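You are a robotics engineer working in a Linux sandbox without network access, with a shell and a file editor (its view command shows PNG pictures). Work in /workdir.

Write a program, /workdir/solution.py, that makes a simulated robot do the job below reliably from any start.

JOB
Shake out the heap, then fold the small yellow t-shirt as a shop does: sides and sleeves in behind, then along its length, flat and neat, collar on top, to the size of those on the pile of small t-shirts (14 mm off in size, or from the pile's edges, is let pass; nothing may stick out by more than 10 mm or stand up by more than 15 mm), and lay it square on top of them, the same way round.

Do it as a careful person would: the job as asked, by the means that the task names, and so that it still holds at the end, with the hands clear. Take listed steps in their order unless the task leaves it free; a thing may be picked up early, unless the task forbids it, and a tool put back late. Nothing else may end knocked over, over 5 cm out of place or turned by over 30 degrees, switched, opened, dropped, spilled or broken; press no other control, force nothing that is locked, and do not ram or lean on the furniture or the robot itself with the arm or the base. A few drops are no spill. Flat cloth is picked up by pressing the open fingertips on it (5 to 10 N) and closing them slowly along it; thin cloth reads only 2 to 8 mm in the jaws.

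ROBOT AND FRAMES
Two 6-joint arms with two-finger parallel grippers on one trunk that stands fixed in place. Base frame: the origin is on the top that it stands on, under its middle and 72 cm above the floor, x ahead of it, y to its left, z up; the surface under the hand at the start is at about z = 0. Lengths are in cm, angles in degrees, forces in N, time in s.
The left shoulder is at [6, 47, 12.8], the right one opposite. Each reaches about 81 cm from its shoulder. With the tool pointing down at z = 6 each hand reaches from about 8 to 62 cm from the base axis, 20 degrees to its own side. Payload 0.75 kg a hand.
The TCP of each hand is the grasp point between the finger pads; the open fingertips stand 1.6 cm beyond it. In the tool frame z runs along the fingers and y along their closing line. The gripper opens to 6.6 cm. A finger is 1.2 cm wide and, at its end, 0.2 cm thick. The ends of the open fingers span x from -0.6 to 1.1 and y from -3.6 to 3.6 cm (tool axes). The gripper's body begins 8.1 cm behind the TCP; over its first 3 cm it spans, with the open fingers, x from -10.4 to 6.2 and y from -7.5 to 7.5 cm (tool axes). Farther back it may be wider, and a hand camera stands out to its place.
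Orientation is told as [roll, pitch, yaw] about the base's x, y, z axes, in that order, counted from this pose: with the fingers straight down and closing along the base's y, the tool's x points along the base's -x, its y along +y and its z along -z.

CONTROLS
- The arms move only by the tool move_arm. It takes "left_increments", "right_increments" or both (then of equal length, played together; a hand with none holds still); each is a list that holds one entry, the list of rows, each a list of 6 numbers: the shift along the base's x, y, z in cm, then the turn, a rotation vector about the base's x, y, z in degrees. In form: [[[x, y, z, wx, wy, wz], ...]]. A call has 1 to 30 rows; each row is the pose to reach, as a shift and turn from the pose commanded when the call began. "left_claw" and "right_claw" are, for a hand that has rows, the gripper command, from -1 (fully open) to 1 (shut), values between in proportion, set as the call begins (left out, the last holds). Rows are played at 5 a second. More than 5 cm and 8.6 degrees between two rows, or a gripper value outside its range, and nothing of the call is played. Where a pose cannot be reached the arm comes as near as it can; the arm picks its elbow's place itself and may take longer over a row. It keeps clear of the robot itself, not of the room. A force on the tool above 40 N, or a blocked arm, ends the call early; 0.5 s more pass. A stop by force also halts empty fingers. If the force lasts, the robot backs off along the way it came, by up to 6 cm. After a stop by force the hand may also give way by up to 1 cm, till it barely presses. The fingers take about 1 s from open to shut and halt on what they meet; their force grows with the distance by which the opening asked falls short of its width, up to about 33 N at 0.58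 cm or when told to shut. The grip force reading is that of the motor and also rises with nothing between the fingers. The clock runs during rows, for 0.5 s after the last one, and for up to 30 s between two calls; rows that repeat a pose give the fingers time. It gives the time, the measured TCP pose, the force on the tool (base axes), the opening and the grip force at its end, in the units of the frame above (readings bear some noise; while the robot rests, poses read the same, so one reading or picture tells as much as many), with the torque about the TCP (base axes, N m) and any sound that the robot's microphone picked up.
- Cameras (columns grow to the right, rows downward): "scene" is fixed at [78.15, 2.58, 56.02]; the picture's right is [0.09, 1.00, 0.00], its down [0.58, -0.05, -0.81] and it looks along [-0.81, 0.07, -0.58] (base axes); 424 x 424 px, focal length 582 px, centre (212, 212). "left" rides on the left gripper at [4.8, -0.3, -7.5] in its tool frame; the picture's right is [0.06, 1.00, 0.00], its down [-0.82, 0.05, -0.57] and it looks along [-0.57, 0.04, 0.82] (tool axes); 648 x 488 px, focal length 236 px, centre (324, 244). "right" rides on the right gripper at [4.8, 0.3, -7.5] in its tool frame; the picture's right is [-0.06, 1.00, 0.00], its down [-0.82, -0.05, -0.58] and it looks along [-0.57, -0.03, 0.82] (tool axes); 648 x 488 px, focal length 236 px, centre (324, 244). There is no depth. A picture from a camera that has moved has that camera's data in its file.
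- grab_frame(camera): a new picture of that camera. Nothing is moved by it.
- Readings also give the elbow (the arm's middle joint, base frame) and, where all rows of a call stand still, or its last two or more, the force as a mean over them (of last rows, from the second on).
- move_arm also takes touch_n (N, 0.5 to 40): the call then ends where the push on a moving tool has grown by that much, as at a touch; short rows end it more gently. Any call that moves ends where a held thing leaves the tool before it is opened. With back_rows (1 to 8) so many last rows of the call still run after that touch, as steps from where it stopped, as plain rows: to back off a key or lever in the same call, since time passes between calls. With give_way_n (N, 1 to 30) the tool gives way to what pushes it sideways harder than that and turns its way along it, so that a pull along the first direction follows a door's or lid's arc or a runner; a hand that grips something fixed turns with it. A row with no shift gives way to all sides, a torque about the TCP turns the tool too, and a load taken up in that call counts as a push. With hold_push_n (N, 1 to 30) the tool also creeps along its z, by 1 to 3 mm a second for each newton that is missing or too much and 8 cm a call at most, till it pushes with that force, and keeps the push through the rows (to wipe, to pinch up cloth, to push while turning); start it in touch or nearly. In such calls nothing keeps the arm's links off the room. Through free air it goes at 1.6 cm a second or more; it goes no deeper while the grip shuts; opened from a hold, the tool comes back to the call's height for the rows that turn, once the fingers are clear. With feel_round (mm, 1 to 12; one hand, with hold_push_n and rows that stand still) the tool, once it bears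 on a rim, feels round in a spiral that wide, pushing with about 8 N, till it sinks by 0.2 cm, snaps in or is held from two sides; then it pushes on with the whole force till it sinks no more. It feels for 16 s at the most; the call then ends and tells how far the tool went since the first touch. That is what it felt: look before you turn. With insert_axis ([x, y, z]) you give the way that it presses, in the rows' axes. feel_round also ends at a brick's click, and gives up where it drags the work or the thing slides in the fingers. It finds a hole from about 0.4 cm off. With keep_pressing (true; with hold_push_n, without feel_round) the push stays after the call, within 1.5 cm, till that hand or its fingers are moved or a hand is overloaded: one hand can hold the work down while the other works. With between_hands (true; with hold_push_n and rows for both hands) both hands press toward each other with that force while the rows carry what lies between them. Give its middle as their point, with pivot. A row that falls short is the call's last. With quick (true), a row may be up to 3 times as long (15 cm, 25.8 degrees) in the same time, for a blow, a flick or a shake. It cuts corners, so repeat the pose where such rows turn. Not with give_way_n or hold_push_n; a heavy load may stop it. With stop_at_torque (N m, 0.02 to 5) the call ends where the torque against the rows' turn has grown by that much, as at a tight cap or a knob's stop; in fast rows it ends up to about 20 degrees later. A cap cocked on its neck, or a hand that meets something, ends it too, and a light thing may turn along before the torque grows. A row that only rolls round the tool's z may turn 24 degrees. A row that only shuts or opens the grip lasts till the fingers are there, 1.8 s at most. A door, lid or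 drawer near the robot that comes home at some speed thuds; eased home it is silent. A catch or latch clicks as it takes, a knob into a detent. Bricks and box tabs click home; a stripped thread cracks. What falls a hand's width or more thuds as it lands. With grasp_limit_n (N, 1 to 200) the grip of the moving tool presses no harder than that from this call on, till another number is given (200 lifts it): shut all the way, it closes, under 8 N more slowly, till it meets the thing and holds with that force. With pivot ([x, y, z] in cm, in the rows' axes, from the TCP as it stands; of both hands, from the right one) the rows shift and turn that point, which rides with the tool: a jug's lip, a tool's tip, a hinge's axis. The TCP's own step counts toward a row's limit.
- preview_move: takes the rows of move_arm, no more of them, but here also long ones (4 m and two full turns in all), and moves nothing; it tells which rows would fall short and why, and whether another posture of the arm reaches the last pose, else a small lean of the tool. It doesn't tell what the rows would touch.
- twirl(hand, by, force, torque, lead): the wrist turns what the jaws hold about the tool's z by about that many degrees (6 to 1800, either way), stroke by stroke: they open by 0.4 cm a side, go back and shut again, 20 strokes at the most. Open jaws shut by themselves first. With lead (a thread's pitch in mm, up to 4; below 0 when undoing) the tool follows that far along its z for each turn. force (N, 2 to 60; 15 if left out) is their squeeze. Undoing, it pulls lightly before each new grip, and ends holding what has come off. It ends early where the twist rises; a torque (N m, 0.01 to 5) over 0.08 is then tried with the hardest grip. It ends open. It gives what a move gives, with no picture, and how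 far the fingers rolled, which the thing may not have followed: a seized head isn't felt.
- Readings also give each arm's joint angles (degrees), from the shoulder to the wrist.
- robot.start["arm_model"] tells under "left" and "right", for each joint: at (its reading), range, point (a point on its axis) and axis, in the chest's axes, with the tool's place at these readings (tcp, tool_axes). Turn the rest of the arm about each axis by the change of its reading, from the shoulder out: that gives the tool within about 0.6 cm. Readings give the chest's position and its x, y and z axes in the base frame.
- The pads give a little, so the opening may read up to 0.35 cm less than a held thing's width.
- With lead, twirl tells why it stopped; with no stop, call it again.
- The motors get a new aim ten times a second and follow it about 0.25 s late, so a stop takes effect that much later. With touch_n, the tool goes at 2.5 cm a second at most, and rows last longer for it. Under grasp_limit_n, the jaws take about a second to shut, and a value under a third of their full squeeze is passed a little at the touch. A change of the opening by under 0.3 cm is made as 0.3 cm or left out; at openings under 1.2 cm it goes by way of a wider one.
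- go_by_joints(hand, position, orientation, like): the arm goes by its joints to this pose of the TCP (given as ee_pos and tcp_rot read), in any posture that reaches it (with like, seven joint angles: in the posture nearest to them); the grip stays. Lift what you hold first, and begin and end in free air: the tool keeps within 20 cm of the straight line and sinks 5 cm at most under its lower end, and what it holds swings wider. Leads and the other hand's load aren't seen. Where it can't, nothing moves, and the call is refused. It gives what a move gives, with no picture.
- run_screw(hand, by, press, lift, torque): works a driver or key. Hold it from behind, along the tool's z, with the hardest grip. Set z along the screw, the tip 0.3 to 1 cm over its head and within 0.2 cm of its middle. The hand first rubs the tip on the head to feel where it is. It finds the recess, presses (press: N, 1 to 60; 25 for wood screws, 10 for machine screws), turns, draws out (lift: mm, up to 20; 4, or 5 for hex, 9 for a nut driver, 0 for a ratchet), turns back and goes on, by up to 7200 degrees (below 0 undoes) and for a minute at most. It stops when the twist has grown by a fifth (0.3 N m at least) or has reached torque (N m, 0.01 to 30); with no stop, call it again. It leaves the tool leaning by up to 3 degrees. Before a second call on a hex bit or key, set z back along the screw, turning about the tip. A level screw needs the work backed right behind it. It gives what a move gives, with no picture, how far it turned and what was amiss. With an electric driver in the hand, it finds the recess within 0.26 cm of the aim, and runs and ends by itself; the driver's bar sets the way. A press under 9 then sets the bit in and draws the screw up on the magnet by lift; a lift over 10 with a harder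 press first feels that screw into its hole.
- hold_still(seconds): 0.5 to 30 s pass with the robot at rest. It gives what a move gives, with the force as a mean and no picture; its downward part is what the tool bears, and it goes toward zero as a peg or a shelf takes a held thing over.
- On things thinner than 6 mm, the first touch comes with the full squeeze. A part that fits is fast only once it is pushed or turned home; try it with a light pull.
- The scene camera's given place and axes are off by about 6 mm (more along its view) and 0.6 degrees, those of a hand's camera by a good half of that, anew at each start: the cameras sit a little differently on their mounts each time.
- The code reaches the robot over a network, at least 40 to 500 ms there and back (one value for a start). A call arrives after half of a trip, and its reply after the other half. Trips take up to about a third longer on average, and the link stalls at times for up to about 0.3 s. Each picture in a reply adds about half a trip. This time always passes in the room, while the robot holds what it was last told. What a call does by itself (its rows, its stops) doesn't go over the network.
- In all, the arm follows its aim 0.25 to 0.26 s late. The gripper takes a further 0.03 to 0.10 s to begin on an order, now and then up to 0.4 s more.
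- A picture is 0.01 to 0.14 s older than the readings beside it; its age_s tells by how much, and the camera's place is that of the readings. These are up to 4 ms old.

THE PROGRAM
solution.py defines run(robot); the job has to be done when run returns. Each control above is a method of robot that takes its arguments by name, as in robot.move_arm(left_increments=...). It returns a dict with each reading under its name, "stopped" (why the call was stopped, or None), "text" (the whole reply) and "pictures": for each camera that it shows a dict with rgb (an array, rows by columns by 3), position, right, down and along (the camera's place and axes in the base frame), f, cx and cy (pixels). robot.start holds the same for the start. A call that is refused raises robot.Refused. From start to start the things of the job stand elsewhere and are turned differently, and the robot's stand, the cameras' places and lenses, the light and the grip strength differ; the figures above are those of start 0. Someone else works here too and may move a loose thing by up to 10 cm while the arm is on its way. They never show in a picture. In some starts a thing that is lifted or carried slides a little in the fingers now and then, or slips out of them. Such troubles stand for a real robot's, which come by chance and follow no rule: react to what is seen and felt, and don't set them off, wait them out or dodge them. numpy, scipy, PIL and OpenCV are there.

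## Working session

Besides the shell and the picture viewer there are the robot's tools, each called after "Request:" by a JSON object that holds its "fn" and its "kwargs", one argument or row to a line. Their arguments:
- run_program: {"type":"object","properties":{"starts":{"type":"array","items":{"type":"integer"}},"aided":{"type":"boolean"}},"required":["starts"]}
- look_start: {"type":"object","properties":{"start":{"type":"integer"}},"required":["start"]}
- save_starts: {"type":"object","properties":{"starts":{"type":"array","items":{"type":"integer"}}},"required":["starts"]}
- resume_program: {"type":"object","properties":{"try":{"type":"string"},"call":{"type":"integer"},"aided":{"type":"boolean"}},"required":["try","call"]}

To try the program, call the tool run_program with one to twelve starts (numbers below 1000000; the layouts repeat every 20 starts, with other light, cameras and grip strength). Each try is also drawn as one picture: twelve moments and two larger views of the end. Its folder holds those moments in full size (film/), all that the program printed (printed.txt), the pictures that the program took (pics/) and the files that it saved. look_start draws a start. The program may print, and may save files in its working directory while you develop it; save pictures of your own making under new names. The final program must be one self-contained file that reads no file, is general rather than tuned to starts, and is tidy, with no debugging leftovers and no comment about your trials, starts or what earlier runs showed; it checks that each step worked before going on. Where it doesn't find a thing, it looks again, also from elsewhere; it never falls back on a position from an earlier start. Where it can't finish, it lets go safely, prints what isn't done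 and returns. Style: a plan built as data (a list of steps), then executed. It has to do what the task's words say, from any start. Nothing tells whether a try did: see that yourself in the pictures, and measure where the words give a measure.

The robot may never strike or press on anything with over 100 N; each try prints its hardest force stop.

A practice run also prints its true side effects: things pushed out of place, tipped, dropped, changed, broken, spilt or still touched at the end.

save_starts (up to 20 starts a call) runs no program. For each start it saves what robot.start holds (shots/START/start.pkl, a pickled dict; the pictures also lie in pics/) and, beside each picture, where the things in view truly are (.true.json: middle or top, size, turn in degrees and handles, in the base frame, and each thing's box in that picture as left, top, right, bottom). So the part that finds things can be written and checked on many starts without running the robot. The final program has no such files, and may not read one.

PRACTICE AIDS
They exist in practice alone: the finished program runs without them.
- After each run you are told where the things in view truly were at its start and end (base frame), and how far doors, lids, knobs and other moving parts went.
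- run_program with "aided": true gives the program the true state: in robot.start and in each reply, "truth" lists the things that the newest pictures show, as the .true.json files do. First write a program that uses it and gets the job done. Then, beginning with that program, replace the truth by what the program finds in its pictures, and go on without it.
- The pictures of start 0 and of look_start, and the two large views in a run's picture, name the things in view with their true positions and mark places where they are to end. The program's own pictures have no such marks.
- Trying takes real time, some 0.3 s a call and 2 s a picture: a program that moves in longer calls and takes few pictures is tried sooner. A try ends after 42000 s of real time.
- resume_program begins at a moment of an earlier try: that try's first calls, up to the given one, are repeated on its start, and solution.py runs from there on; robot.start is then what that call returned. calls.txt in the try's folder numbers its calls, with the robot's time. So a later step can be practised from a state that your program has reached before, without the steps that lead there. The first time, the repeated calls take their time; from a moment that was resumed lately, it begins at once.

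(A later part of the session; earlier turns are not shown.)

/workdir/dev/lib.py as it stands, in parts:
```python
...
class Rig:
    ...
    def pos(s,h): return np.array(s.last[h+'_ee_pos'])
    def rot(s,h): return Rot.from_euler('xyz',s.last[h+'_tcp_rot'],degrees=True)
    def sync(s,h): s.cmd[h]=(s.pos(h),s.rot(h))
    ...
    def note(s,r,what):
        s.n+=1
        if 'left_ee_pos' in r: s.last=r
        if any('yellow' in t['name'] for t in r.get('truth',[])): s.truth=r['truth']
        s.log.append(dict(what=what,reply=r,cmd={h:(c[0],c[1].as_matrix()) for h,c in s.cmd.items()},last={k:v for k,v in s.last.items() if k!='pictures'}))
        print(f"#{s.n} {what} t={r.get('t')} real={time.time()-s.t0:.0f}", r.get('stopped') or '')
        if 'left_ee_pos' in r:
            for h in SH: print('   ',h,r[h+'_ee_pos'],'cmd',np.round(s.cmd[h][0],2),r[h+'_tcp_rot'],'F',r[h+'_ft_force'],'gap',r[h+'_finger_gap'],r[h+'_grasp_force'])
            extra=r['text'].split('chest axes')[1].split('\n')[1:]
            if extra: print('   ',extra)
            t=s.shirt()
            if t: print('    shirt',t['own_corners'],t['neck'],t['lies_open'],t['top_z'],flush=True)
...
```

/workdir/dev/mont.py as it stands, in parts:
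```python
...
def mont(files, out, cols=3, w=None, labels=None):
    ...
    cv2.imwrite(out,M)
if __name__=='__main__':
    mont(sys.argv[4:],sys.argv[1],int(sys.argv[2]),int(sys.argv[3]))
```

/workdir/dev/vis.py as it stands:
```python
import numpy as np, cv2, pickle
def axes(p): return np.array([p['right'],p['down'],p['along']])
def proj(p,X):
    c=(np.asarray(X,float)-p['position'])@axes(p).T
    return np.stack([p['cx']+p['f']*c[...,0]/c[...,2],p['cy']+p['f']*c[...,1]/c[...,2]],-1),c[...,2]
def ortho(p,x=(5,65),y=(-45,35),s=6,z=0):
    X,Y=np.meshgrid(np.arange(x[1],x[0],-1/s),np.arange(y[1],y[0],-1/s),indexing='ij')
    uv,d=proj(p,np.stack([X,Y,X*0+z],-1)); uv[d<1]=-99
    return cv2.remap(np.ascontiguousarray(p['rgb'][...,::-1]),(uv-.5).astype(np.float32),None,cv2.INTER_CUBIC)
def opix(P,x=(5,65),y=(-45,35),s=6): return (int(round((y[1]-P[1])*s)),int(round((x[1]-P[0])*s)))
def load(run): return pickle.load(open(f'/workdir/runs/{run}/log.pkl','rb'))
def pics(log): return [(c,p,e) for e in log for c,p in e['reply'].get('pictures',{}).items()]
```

View /workdir/view/a.jpg

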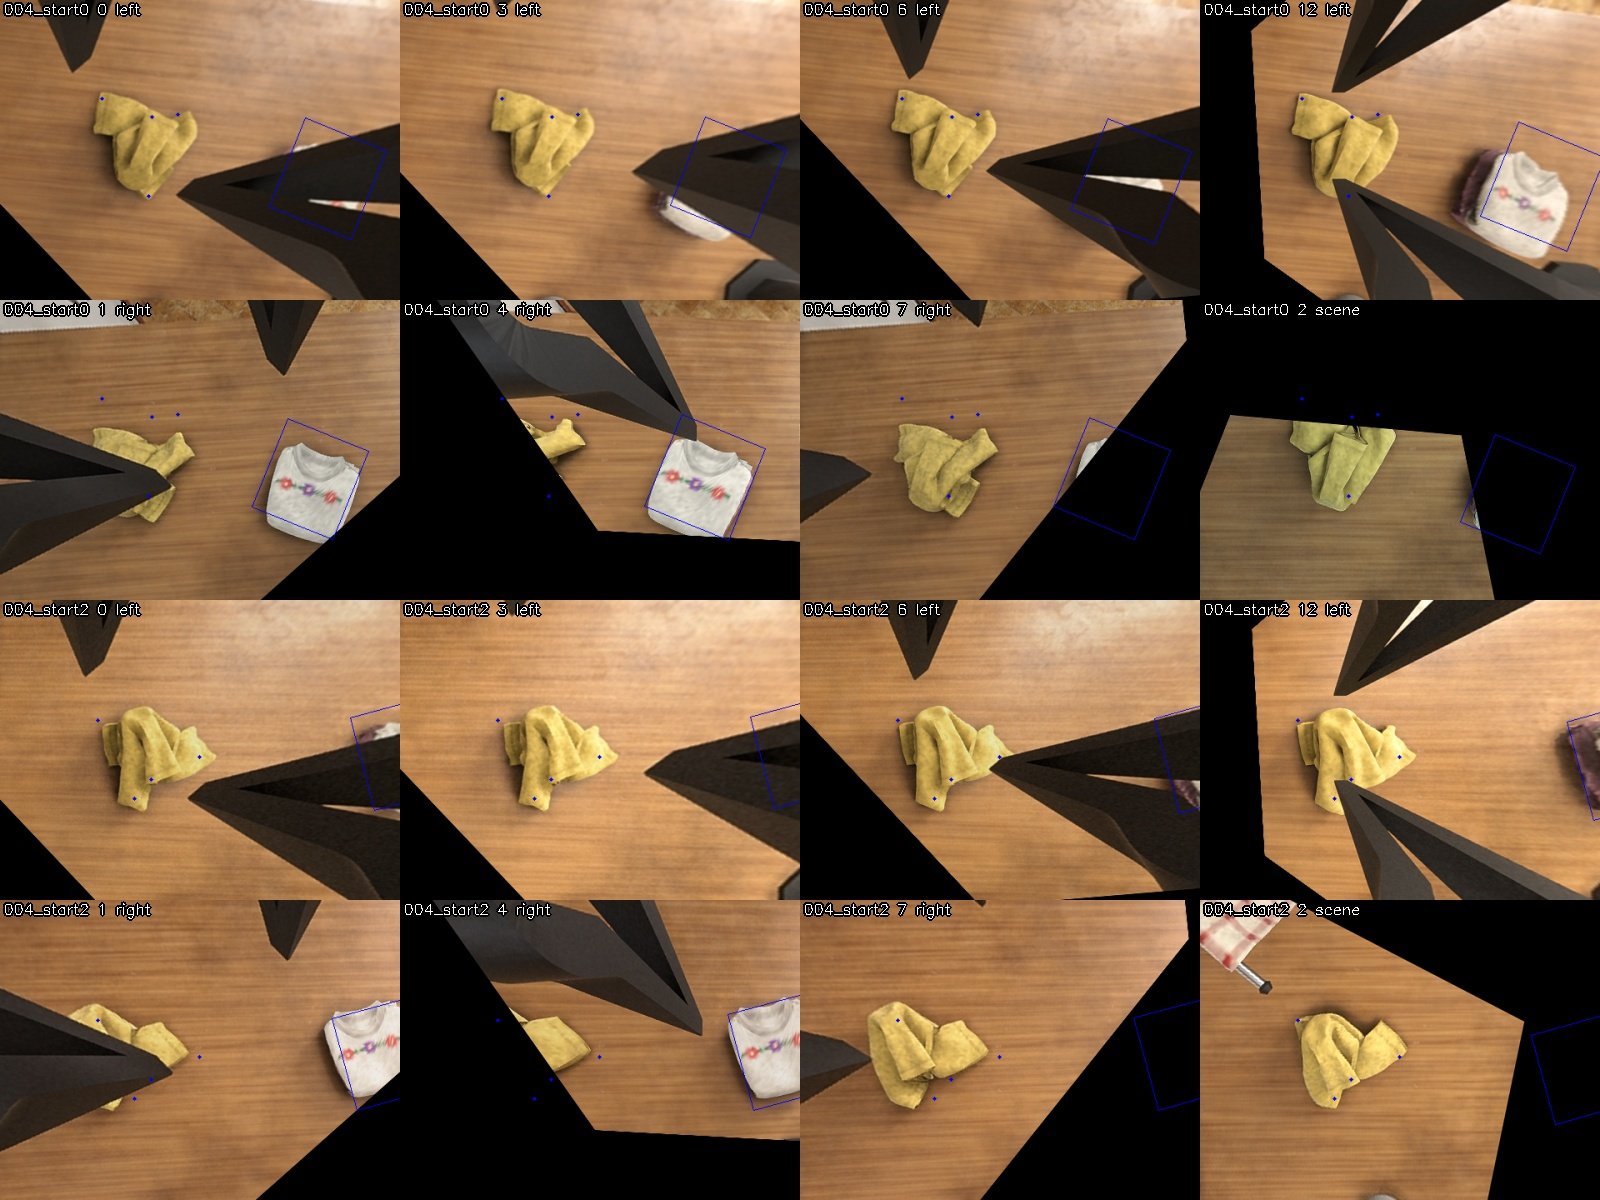

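```bash
cd /workdir; python3 - <<'E'
import sys,time; sys.path.insert(0,'/workdir/dev')
from vis import *; from mont import mont
ims=[]
for run in ['004_start0','004_start2']:
    P=pics(load(run))
    for k in [0,6,7]:
        c,p,e=P[k]; im=ortho(p,y=(-30,30),s=8)
        g=np.log(im.astype(np.float32).sum(2)+30)
        h=cv2.GaussianBlur(g,(0,0),1.2)-cv2.GaussianBlur(g,(0,0),8)
        ims.append(cv2.cvtColor(np.clip(128+h*1800,0,255).astype(np.uint8),cv2.COLOR_GRAY2BGR))
    sift=cv2.SIFT_create(3000,contrastThreshold=0.01)
    t=time.time()
    F=[sift.detectAndCompute(cv2.cvtColor(p['rgb'],cv2.COLOR_RGB2GRAY),None) for c,p,e in P]
    print(time.time()-t,[len(f[0]) for f in F])
    idx=[i for i in range(21) if i%3==0]+[i for i in range(21) if i%3==1]+[2]
    for i in idx:
        row=[]
        for j in idx:
            if i==j: row.append(0); continue
            m=[a for a,b in cv2.BFMatcher().knnMatch(F[i][1],F[j][1],k=2) if a.distance<0.75*b.distance]
            a=np.array([F[i][0][x.queryIdx].pt for x in m]); b=np.array([F[j][0][x.trainIdx].pt for x in m])
            if len(a)<8: row.append(0); continue
            k=np.linalg.norm(a-b,axis=1)>3; a=a[k]; b=b[k]
            n=lambda x,p:(x+.5-[p['cx'],p['cy']])/p['f']
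            if len(a)<8: row.append(0); continue
            E,inl=cv2.findEssentialMat(n(a,P[i][1]),n(b,P[j][1]),np.eye(3),cv2.RANSAC,0.999,1/236)
            row.append(int(inl.sum()))
        print(i,P[i][0][0],row)
mont(ims,'view/a.jpg',3)
E
```

```text
1.4428343772888184 [2814, 2510, 1663, 3000, 2218, 1709, 2538, 2207, 1624, 1553, 2026, 1555, 2357, 1290, 1493, 1544, 2374, 1746, 3000, 2683, 1611]
0 l [0, 440, 419, 48, 53, 42, 177, 20, 19, 14, 23, 13, 15, 31, 12]
3 l [458, 0, 305, 38, 53, 42, 203, 16, 11, 17, 19, 11, 11, 29, 14]
6 l [402, 285, 0, 64, 69, 27, 255, 18, 26, 13, 28, 12, 13, 38, 15]
9 l [40, 26, 53, 0, 19, 103, 57, 11, 18, 18, 27, 9, 13, 31, 15]
12 l [51, 50, 64, 16, 0, 15, 72, 13, 16, 11, 20, 12, 12, 13, 15]
15 l [33, 35, 23, 112, 11, 0, 17, 12, 17, 22, 20, 11, 12, 21, 18]
18 l [170, 212, 269, 67, 69, 16, 0, 12, 14, 16, 14, 11, 10, 16, 22]
1 r [23, 12, 16, 15, 14, 17, 10, 0, 71, 154, 105, 54, 136, 69, 15]
4 r [19, 12, 21, 13, 13, 12, 13, 67, 0, 31, 23, 185, 82, 520, 15]
7 r [18, 12, 10, 24, 11, 26, 11, 143, 33, 0, 179, 22, 59, 27, 15]
10 r [16, 9, 14, 21, 12, 13, 11, 103, 20, 176, 0, 16, 63, 28, 14]
13 r [10, 10, 10, 14, 15, 12, 11, 54, 179, 18, 14, 0, 47, 95, 7]
16 r [12, 9, 9, 10, 14, 11, 11, 142, 76, 60, 66, 52, 0, 82, 15]
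19 r [25, 17, 31, 13, 12, 12, 15, 65, 518, 34, 32, 118, 87, 0, 9]
2 s [15, 13, 14, 15, 16, 13, 15, 12, 10, 13, 15, 9, 11, 8, 0]
1.5795066356658936 [3000, 3001, 1887, 3000, 2529, 1860, 3000, 3000, 1896, 2799, 2668, 1713, 3000, 1739, 1830, 3001, 3000, 1807, 3000, 3000, 1773]
0 l [0, 182, 123, 14, 17, 21, 51, 15, 15, 10, 10, 10, 12, 13, 20]
3 l [162, 0, 81, 14, 11, 17, 80, 12, 12, 16, 9, 13, 11, 10, 19]
6 l [143, 76, 0, 27, 22, 13, 88, 11, 11, 9, 10, 10, 8, 13, 17]
9 l [14, 18, 27, 0, 9, 72, 21, 13, 14, 11, 10, 11, 10, 11, 24]
12 l [13, 12, 19, 11, 0, 12, 20, 13, 12, 15, 11, 10, 11, 10, 22]
15 l [17, 19, 19, 68, 11, 0, 15, 10, 16, 13, 11, 13, 12, 13, 13]
18 l [48, 74, 84, 20, 21, 13, 0, 11, 12, 9, 11, 10, 11, 10, 15]
1 r [12, 10, 9, 12, 11, 12, 11, 0, 71, 129, 111, 44, 75, 62, 28]
4 r [12, 9, 11, 11, 12, 13, 11, 70, 0, 18, 18, 159, 50, 470, 13]
7 r [11, 12, 11, 10, 9, 12, 10, 141, 23, 0, 133, 23, 34, 19, 42]
10 r [10, 11, 11, 13, 12, 10, 16, 92, 23, 130, 0, 26, 50, 17, 47]
13 r [12, 13, 11, 11, 11, 14, 9, 45, 140, 18, 21, 0, 24, 91, 16]
16 r [12, 12, 9, 10, 11, 11, 11, 89, 49, 46, 50, 32, 0, 53, 24]
19 r [13, 11, 12, 10, 12, 12, 9, 70, 488, 19, 22, 97, 50, 0, 18]
2 s [9, 11, 12, 14, 16, 11, 13, 21, 15, 39, 36, 9, 21, 15, 0]
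```

View /workdir/view/a.jpg

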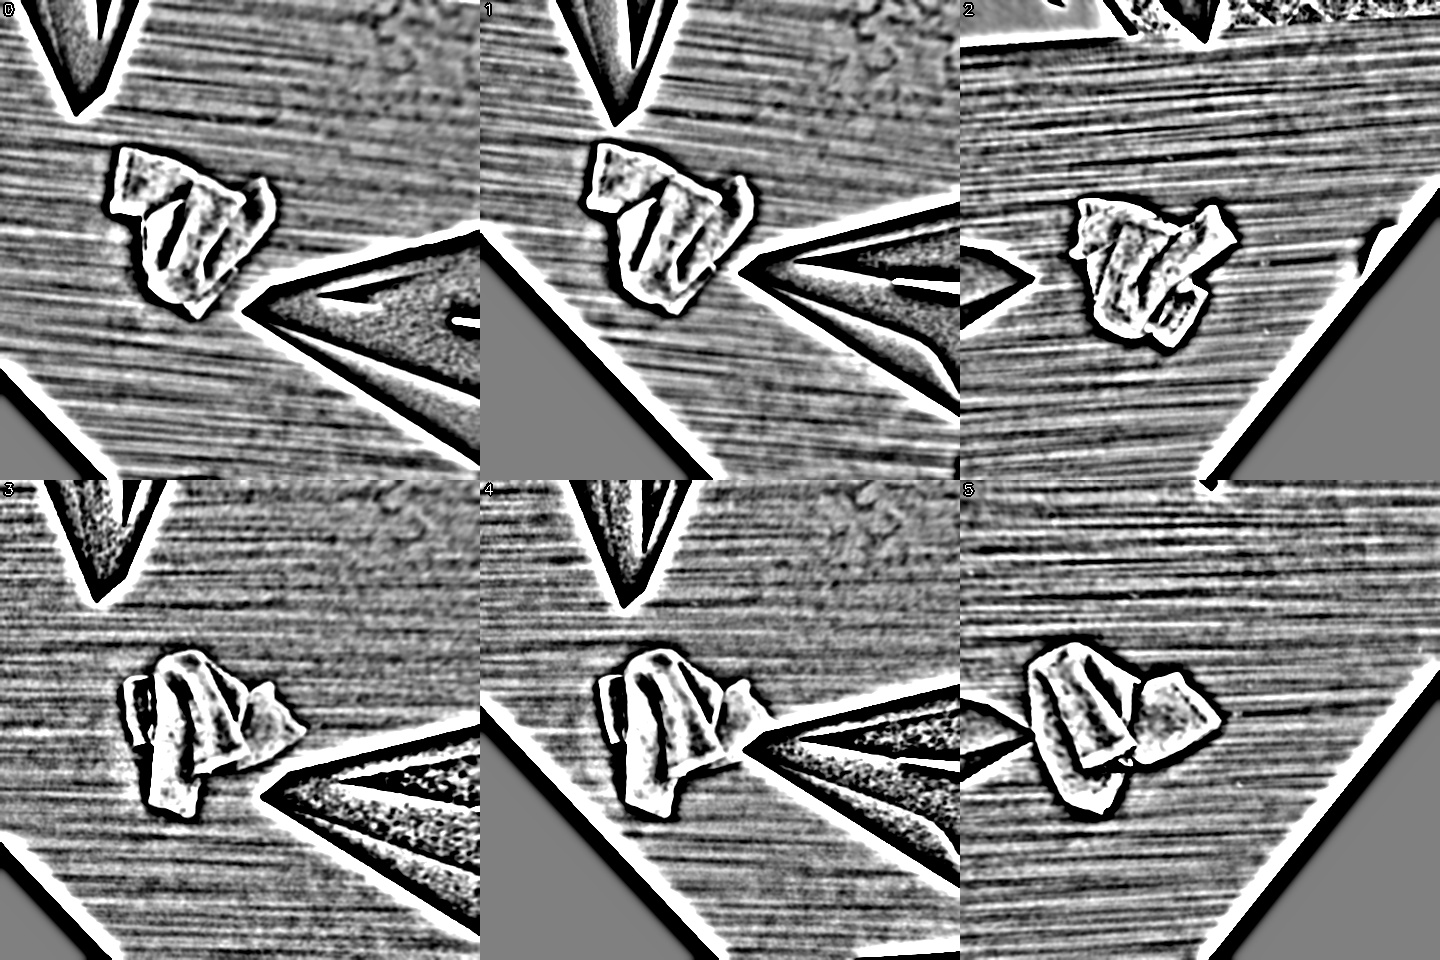

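```bash
cd /workdir; cat > dev/cal.py <<'E'
import numpy as np, cv2, pickle, time
from scipy.spatial.transform import Rotation as Rot
from scipy.optimize import least_squares
from vis import *
def rod(v): return cv2.Rodrigues(np.asarray(v,float))[0]
def chain(model,q):
    R=np.eye(3); t=np.array([0,0,12.8]); out=[]
    for i in (0,1,3,4,5,6):
        p=R@model['point'][i]+t; a=R@model['axis'][i]; out.append((p,a))
        Q=rod(a*np.radians(q[i]-model['at'][i])); R=Q@R; t=Q@(t-p)+p
    return out
class View:
    def __init__(s,c,p,last,model):
        s.c=c; s.p=p; s.R0=axes(p).T; u,_,v=np.linalg.svd(s.R0); s.R0=u@v; s.t0=np.array(p['position']); s.R,s.t=s.R0,s.t0; s.f=p['f']; s.cc=np.array([p['cx'],p['cy']])-.5
        if c!='scene': s.q=last[c+'_joint angles']; s.j=chain(model[c],s.q); s.tcp=np.array(last[c+'_ee_pos']); s.F=last[c+'_ft_force']; s.rot=Rot.from_euler('xyz',last[c+'_tcp_rot'],degrees=True).as_matrix()
        im=cv2.GaussianBlur(p['rgb'].astype(np.float32),(0,0),1.5)+4
        s.lg=np.log(p['rgb'].astype(np.float32).sum(2)+30)
        a=np.log(im[...,0]/im[...,1]); b=np.log(im[...,1]/im[...,2]); L=im.sum(2)
        top=(slice(0,190),slice(None)) if c!='scene' else (slice(250,None),slice(None))
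        k=(L[top]>150)&(a[top]>0.1); ma,mb=np.median(a[top][k]),np.median(b[top][k])
        s.wood=cv2.erode(((L>120)&(a>0.55*ma)&(a<1.5*ma)&(np.abs(b-a*mb/ma)<0.16)).astype(np.uint8),np.ones((5,5)))
        s.k1=0
    def rays(s,uv):
        n=(uv-s.cc)/s.f; n=n*(1+s.k1*(n**2).sum(-1,keepdims=True))
        return np.concatenate([n,np.ones(n.shape[:-1]+(1,))],-1)@s.R.T
    def hit(s,uv,z=0):
        d=s.rays(uv); return s.t+d*((z-s.t[2])/d[...,2:])
    def proj(s,X):
        c=(X-s.t)@s.R; n=c[...,:2]/np.maximum(c[...,2:],1e-3)
        if s.k1: n=n/(1+s.k1*np.minimum((n**2).sum(-1,keepdims=True),4))
        return s.cc+s.f*n
S=4; GX,GY=np.meshgrid(np.arange(0,75,1/S),np.arange(-58,50,1/S),indexing='ij'); G=np.stack([GX,GY,0*GX],-1)
def grain(v):
    uv=v.proj(G).astype(np.float32)
    m=cv2.remap(v.wood,uv,None,cv2.INTER_NEAREST).astype(np.float32)
    m*=np.hypot(GX-v.t[0],GY-v.t[1])<(1.5 if v.c!='scene' else 2)*v.t[2]
    g=cv2.remap(cv2.GaussianBlur(v.lg,(0,0),0.8),uv,None,cv2.INTER_LINEAR)
    bl=lambda s:cv2.GaussianBlur(g*m,(0,0),s)/(cv2.GaussianBlur(m,(0,0),s)+1e-4)
    h=bl(.7)-bl(2.5); m=cv2.erode(m,np.ones((7,7)))
    return np.clip(h,-.05,.05)*m,m
def patches(va,vb,A,B,rad,w=14):
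    out=[]; ok=cv2.blur(A[1]*B[1],(2*w+1,2*w+1))
    for i in range(w+rad,GX.shape[0]-w-rad,w+4):
        for j in range(w+rad,GX.shape[1]-w-rad,w+4):
            if ok[i,j]<.97: continue
            c=cv2.matchTemplate(B[0][i-w-rad:i+w+rad+1,j-w-rad:j+w+rad+1],A[0][i-w:i+w+1,j-w:j+w+1],cv2.TM_CCOEFF_NORMED)
            a,b=np.unravel_index(c.argmax(),c.shape)
            if c[a,b]<.55 or min(a,b)<1 or max(a,b)>2*rad-1: continue
            n=c[a-1:a+2,b-1:b+2].astype(float); g=np.array([n[2,1]-n[0,1],n[1,2]-n[1,0]])/2
            x=(n[2,2]+n[0,0]-n[0,2]-n[2,0])/4; H=-np.array([[n[2,1]+n[0,1]-2*n[1,1],x],[x,n[1,2]+n[1,0]-2*n[1,1]]])
            e,V=np.linalg.eigh(H)
            if e[0]<=0: continue
            d=np.clip(np.linalg.solve(H,g),-1,1)+[a-rad,b-rad]
            W=(V*np.sqrt(e/e[1])*[.5,1]).T
            out.append(np.r_[va.proj(G[i,j]),vb.proj(G[i,j]+np.r_[d/S,0]),W.ravel()])
    return np.array(out).reshape(-1,8)
def sift_pairs(V):
    sift=cv2.SIFT_create(3000,contrastThreshold=0.01); out=[]
    F=[sift.detectAndCompute(cv2.cvtColor(v.p['rgb'],cv2.COLOR_RGB2GRAY),None) for v in V]
    for i in range(len(V)):
        for j in range(i):
            if V[i].c!=V[j].c: continue
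            m=[a for a,b in cv2.BFMatcher().knnMatch(F[i][1],F[j][1],k=2) if a.distance<0.75*b.distance]
            a=np.array([F[i][0][x.queryIdx].pt for x in m])-.25; b=np.array([F[j][0][x.trainIdx].pt for x in m])-.25
            k=np.linalg.norm(a-b,axis=1)>3; a=a[k]; b=b[k]
            if len(a)<25: continue
            E,inl=cv2.findEssentialMat((a-V[i].cc)/V[i].f,(b-V[j].cc)/V[j].f,np.eye(3),cv2.RANSAC,0.999,1/236)
            k=np.flatnonzero(inl.ravel())
            if len(k)>=22: k=np.random.default_rng(0).permutation(k)[:150]; out.append((i,j,a[k],b[k]))
    return out
def epi(V,SP):
    r=[]
    for i,j,a,b in SP:
        A=V[i].rays(a); B=V[j].rays(b); t=V[j].t-V[i].t
        la=np.cross(t,B)@V[i].R; lb=np.cross(t,A)@V[j].R
        r.append((A*np.cross(t,B)).sum(1)/np.sqrt((la[:,:2]**2).sum(1)+(lb[:,:2]**2).sum(1))*236/.4)
    return np.concatenate(r)
def plane(V,PP):
    r=[np.zeros(0)]
    for i,j,m in PP:
        d=(V[i].hit(m[:,:2])-V[j].hit(m[:,2:4]))[:,:2]
        r.append(np.einsum('nab,nb->na',m[:,4:].reshape(-1,2,2),d).ravel()/.05)
    return np.concatenate(r)
SIG=np.r_[np.radians([.7,.7,.7,3,3,3]),[.3]*3,np.radians([.4]*3)]
SIG=np.r_[SIG,SIG,[.6]*3,np.radians([.6]*3)]
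def apply(V,x,free=None):
    for k,v in enumerate(V):
        o={'left':0,'right':12,'scene':18}[v.c]; e=x[o:o+12]
        t=v.t0+v.R0@e[6:9]; R=v.R0@rod(e[9:12])
        if v.c!='scene':
            for (p,a),d in list(zip(v.j,e[:6]))[::-1]:
                Q=rod(a*d); R=Q@R; t=Q@(t-p)+p
            if free is not None: t=t+free[k,:3]; R=rod(free[k,3:])@R
        v.R,v.t=R,t
def soft(r): return r/(1+(r/2)**2)**.4
def dense(V,rad):
    O=[grain(v) for v in V]; PP=[]
    for i in range(len(V)):
        for j in range(i):
            m=patches(V[i],V[j],O[i],O[j],rad)
            if len(m)>3: PP.append((i,j,m))
    return PP
def views(run):
    log=load(run); model=pickle.load(open('/workdir/shots/0/start.pkl','rb'))['arm_model']
    P=pics(log)
    return [View(c,p,e['last'],model) for c,p,e in P if c=='left']+[View(c,p,e['last'],model) for c,p,e in P if c=='right']+[View(*P[5][:2],None,None)],log
if __name__=='__main__':
    import sys
    np.set_printoptions(precision=2,suppress=True,linewidth=170)
    run=sys.argv[1]; V,log=views(run); SP=sift_pairs(V); x=np.zeros(30); PP=[]
    for rad in (0,12,6):
        if rad: PP=dense(V,rad)
        def f(x): apply(V,x*SIG); return np.r_[soft(epi(V,SP)/3),soft(plane(V,PP)/3),x*2]
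        x=least_squares(f,x,max_nfev=25).x; f(x)
        print(rad,sum(len(p[2]) for p in PP),'epi',np.median(abs(epi(V,SP)))*.4,'plane',np.median(abs(plane(V,PP)))*.05 if PP else 0)
    e=x*SIG
    for o in (0,12): print(np.degrees(e[o:o+6]),e[o+6:o+9],np.degrees(e[o+9:o+12]))
    print(e[24:27],np.degrees(e[27:]))
    FS=np.r_[[.3]*3,np.radians([.5]*3)]; y=np.r_[x,np.zeros(len(V)*6)]
    for rad in (6,4):
        PP=dense(V,rad)
        def f(y): apply(V,y[:30]*SIG,y[30:].reshape(-1,6)*FS); return np.r_[soft(epi(V,SP)),soft(plane(V,PP)),y*2]
        y=least_squares(f,y,max_nfev=12).x; f(y)
        print('free',sum(len(p[2]) for p in PP),'epi',np.median(abs(epi(V,SP)))*.4,'plane',np.median(abs(plane(V,PP)))*.05)
    e=y[:30]*SIG
    for o in (0,12): print(np.degrees(e[o:o+6]),e[o+6:o+9],np.degrees(e[o+9:o+12]))
    print(e[24:27],np.degrees(e[27:]))
    for v,fr in zip(V[:-1],y[30:].reshape(-1,6)*FS):
        Q=v.R@v.R0.T; w=Rot.from_matrix(Q).as_rotvec(degrees=True)
        print(v.c[0],'free',fr[:3],np.degrees(fr[3:]),'tcp err',v.t+Q@(v.tcp-v.t0)-v.tcp,'rot',w,'rot tool',v.rot.T@w)
    pickle.dump((V,SP,PP),open(f'/workdir/dev/cal_{run}.pkl','wb'))
E
cd dev; export OMP_NUM_THREADS=1 OPENBLAS_NUM_THREADS=1; (time python3 cal.py 004_start0) > /tmp/c0 2>&1 & python3 cal.py 004_start2 > /tmp/c2 2>&1; wait; cat /tmp/c0 /tmp/c2
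```

```text
0 0 epi 0.19033214596614598 plane 0
12 1535 epi 0.20577020163507825 plane 0.012208923732721425
6 1588 epi 0.2068417514578298 plane 0.010529964792614734
[-1.18  0.14 -0.62  1.86  0.16  5.27] [-0.11 -0.    0.07] [ 0.09 -0.23 -0.29]
[ 1.93  0.19 -0.02 -4.59 -3.19  2.85] [-0.13 -0.13 -0.59] [-0.02 -0.1   0.  ]
[-0.08  0.19  0.21] [-0.41 -0.01 -0.55]
free 1589 epi 0.1777078719046783 plane 0.005215757005579845
free 1648 epi 0.17785200910548002 plane 0.00470011757836725
[-1.16  0.36 -0.52  1.98 -0.18  5.6 ] [-0.06  0.17 -0.01] [ 0.13 -0.19 -0.24]
[ 1.48 -0.13 -0.13 -4.69 -2.9   2.16] [ 0.06 -0.11 -0.25] [ 0.03 -0.11 -0.04]
[-0.    0.25  0.22] [-0.44 -0.29 -0.67]
l free [-0.    0.03  0.02] [-0.05  0.12  0.04] tcp err [ 0.26 -0.25  0.15] rot [-1.46  1.61  5.98] rot tool [-2.19 -0.1   5.97]
l free [ 0.    0.02 -0.08] [-0.01  0.03  0.04] tcp err [ 0.15 -0.31  0.15] rot [-2.24  2.41  5.43] rot tool [-1.86 -0.2   6.07]
l free [0.05 0.06 0.07] [-0.06  0.11  0.01] tcp err [ 0.43 -0.15  0.17] rot [-1.51  1.76  6.48] rot tool [-2.39 -0.1   6.46]
l free [ 0.05 -0.15  0.03] [-0.01 -0.07  0.02] tcp err [ 0.53 -0.32  0.12] rot [-1.67  1.48  7.09] rot tool [-1.67  1.5   7.08]
l free [0.11 0.02 0.05] [0.13 0.21 0.03] tcp err [ 0.4  -0.13  0.14] rot [-1.22  1.72  7.06] rot tool [-1.75 -1.36  7.03]
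l free [ 0.07 -0.14  0.05] [-0.04 -0.05  0.01] tcp err [ 0.42 -0.45  0.19] rot [-1.41  1.73  6.9 ] rot tool [-1.42  1.76  6.89]
l free [ 0.12 -0.08  0.  ] [ 0.05 -0.01 -0.02] tcp err [ 0.55 -0.19  0.22] rot [-2.87  3.5   5.9 ] rot tool [-1.72 -0.11  7.23]
r free [-0.12  0.1   0.  ] [-0.19 -0.14  0.04] tcp err [0.69 0.34 0.31] rot [-0.47 -5.3  -3.12] rot tool [-4.04 -3.45 -3.13]
r free [-0.07 -0.02  0.07] [ 0.05 -0.12 -0.08] tcp err [ 1.08 -0.29  0.4 ] rot [-2.54 -5.17 -0.67] rot tool [-2.57 -5.16 -0.65]
r free [-0.15  0.07 -0.09] [-0.1   0.06  0.09] tcp err [0.6  0.32 0.44] rot [ 0.54 -4.65 -2.91] rot tool [-4.11 -3.17 -1.85]
r free [-0.12  0.01 -0.04] [-0.2  -0.06 -0.02] tcp err [0.76 0.31 0.3 ] rot [-0.39 -5.75 -1.15] rot tool [-5.18 -2.56 -1.06]
r free [-0.19 -0.08  0.03] [ 0.1  -0.09 -0.04] tcp err [ 0.89 -0.02  0.37] rot [-1.92 -5.17  0.73] rot tool [-1.98 -5.15  0.75]
r free [0.26 0.15 0.08] [-0.14 -0.08 -0.01] tcp err [ 1.45 -0.2   0.4 ] rot [-2.35 -5.32 -1.79] rot tool [-5.32  2.32 -1.83]
r free [0.01 0.   0.04] [ 0.14 -0.16 -0.04] tcp err [ 1.09 -0.55  0.37] rot [-3.01 -4.7  -2.01] rot tool [-3.03 -4.71 -1.94]

real	0m27.370s
user	0m26.552s
sys	0m0.459s
0 0 epi 0.22459167451532458 plane 0
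12 2108 epi 0.22612567873048084 plane 0.010337419149613433
6 2117 epi 0.22842406477191593 plane 0.009015548130801061
[ 0.79 -0.06 -0.08 -1.99  0.95  0.91] [ 0.2  -0.13 -0.13] [-0.07 -0.09 -0.11]
[ 0.28  0.01 -0.22 -1.47  1.75  2.  ] [ 0.4  -0.25 -0.42] [ 0.42 -0.19 -0.15]
[-0.09 -0.61  0.61] [0.22 0.25 0.41]
free 2121 epi 0.2192332203444717 plane 0.006453050981256362
free 2065 epi 0.21615094289977355 plane 0.006049627225388839
[ 0.61  0.12 -0.24 -1.91  1.    0.87] [ 0.08 -0.05 -0.17] [-0.09 -0.01 -0.04]
[ 0.1   0.05 -0.34 -1.39  2.03  1.68] [ 0.26 -0.1  -0.27] [ 0.23 -0.06 -0.06]
[-0.02 -0.39  0.44] [0.32 0.22 0.33]
l free [0.02 0.02 0.04] [-0.03  0.02  0.04] tcp err [-0.02  0.51  0.2 ] rot [ 1.61 -0.8   1.23] rot tool [1.66 0.71 1.23]
l free [ 0.04 -0.03  0.03] [0.02 0.06 0.01] tcp err [0.04 0.54 0.09] rot [ 1.43 -0.41  1.42] rot tool [1.56 0.82 1.07]
l free [0.02 0.07 0.02] [-0.03  0.02  0.01] tcp err [-0.03  0.52  0.19] rot [ 1.74 -0.95  0.62] rot tool [1.84 0.72 0.63]
l free [-0.14 -0.12 -0.06] [ 0.18 -0.19  0.05] tcp err [-0.24  0.28  0.13] rot [ 1.93 -1.37  0.15] rot tool [ 1.94 -1.37  0.13]
l free [ 0.11 -0.07  0.03] [0.04 0.09 0.  ] tcp err [0.13 0.37 0.18] rot [ 1.92 -0.65  0.12] rot tool [0.65 1.91 0.15]
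l free [-0.11 -0.03  0.07] [-0.03 -0.01  0.  ] tcp err [-0.1   0.35  0.25] rot [ 1.5  -1.53  0.28] rot tool [ 1.51 -1.51  0.3 ]
l free [ 0.03 -0.03 -0.02] [-0.   -0.03 -0.07] tcp err [-0.07  0.39 -0.03] rot [ 1.51 -0.77  0.44] rot tool [ 1.6   0.65 -0.23]
r free [-0.02 -0.03  0.04] [-0.04 -0.01 -0.04] tcp err [-0.56 -0.74  0.33] rot [-2.38  0.35 -2.35] rot tool [-1.41  1.89 -2.39]
r free [ 0.05  0.18 -0.  ] [-0.03  0.1   0.05] tcp err [-0.51 -0.21  0.3 ] rot [-2.18  1.19 -1.52] rot tool [-2.16  1.19 -1.54]
r free [-0.01 -0.07  0.03] [ 0.05  0.07 -0.05] tcp err [-0.44 -0.89  0.09] rot [-2.06  0.51 -2.32] rot tool [-1.35  1.94 -2.07]
r free [-0.07 -0.07  0.03] [-0.07 -0.05  0.01] tcp err [-0.45 -0.88  0.32] rot [-2.55 -0.08 -1.72] rot tool [-1.36  2.13 -1.74]
r free [-0.01  0.11 -0.  ] [0.18 0.04 0.11] tcp err [-0.48 -0.23  0.29] rot [-1.99  0.97 -1.06] rot tool [-1.97  0.99 -1.08]
r free [ 0.15 -0.15  0.04] [-0.1  -0.14 -0.01] tcp err [-0.41 -1.07  0.37] rot [-2.46  0.56 -1.89] rot tool [ 0.55  2.4  -1.97]
r free [0.09 0.14 0.01] [-0.07  0.09 -0.02] tcp err [-0.61 -0.21  0.3 ] rot [-2.    1.52 -1.98] rot tool [-2.   1.5 -2. ]
```

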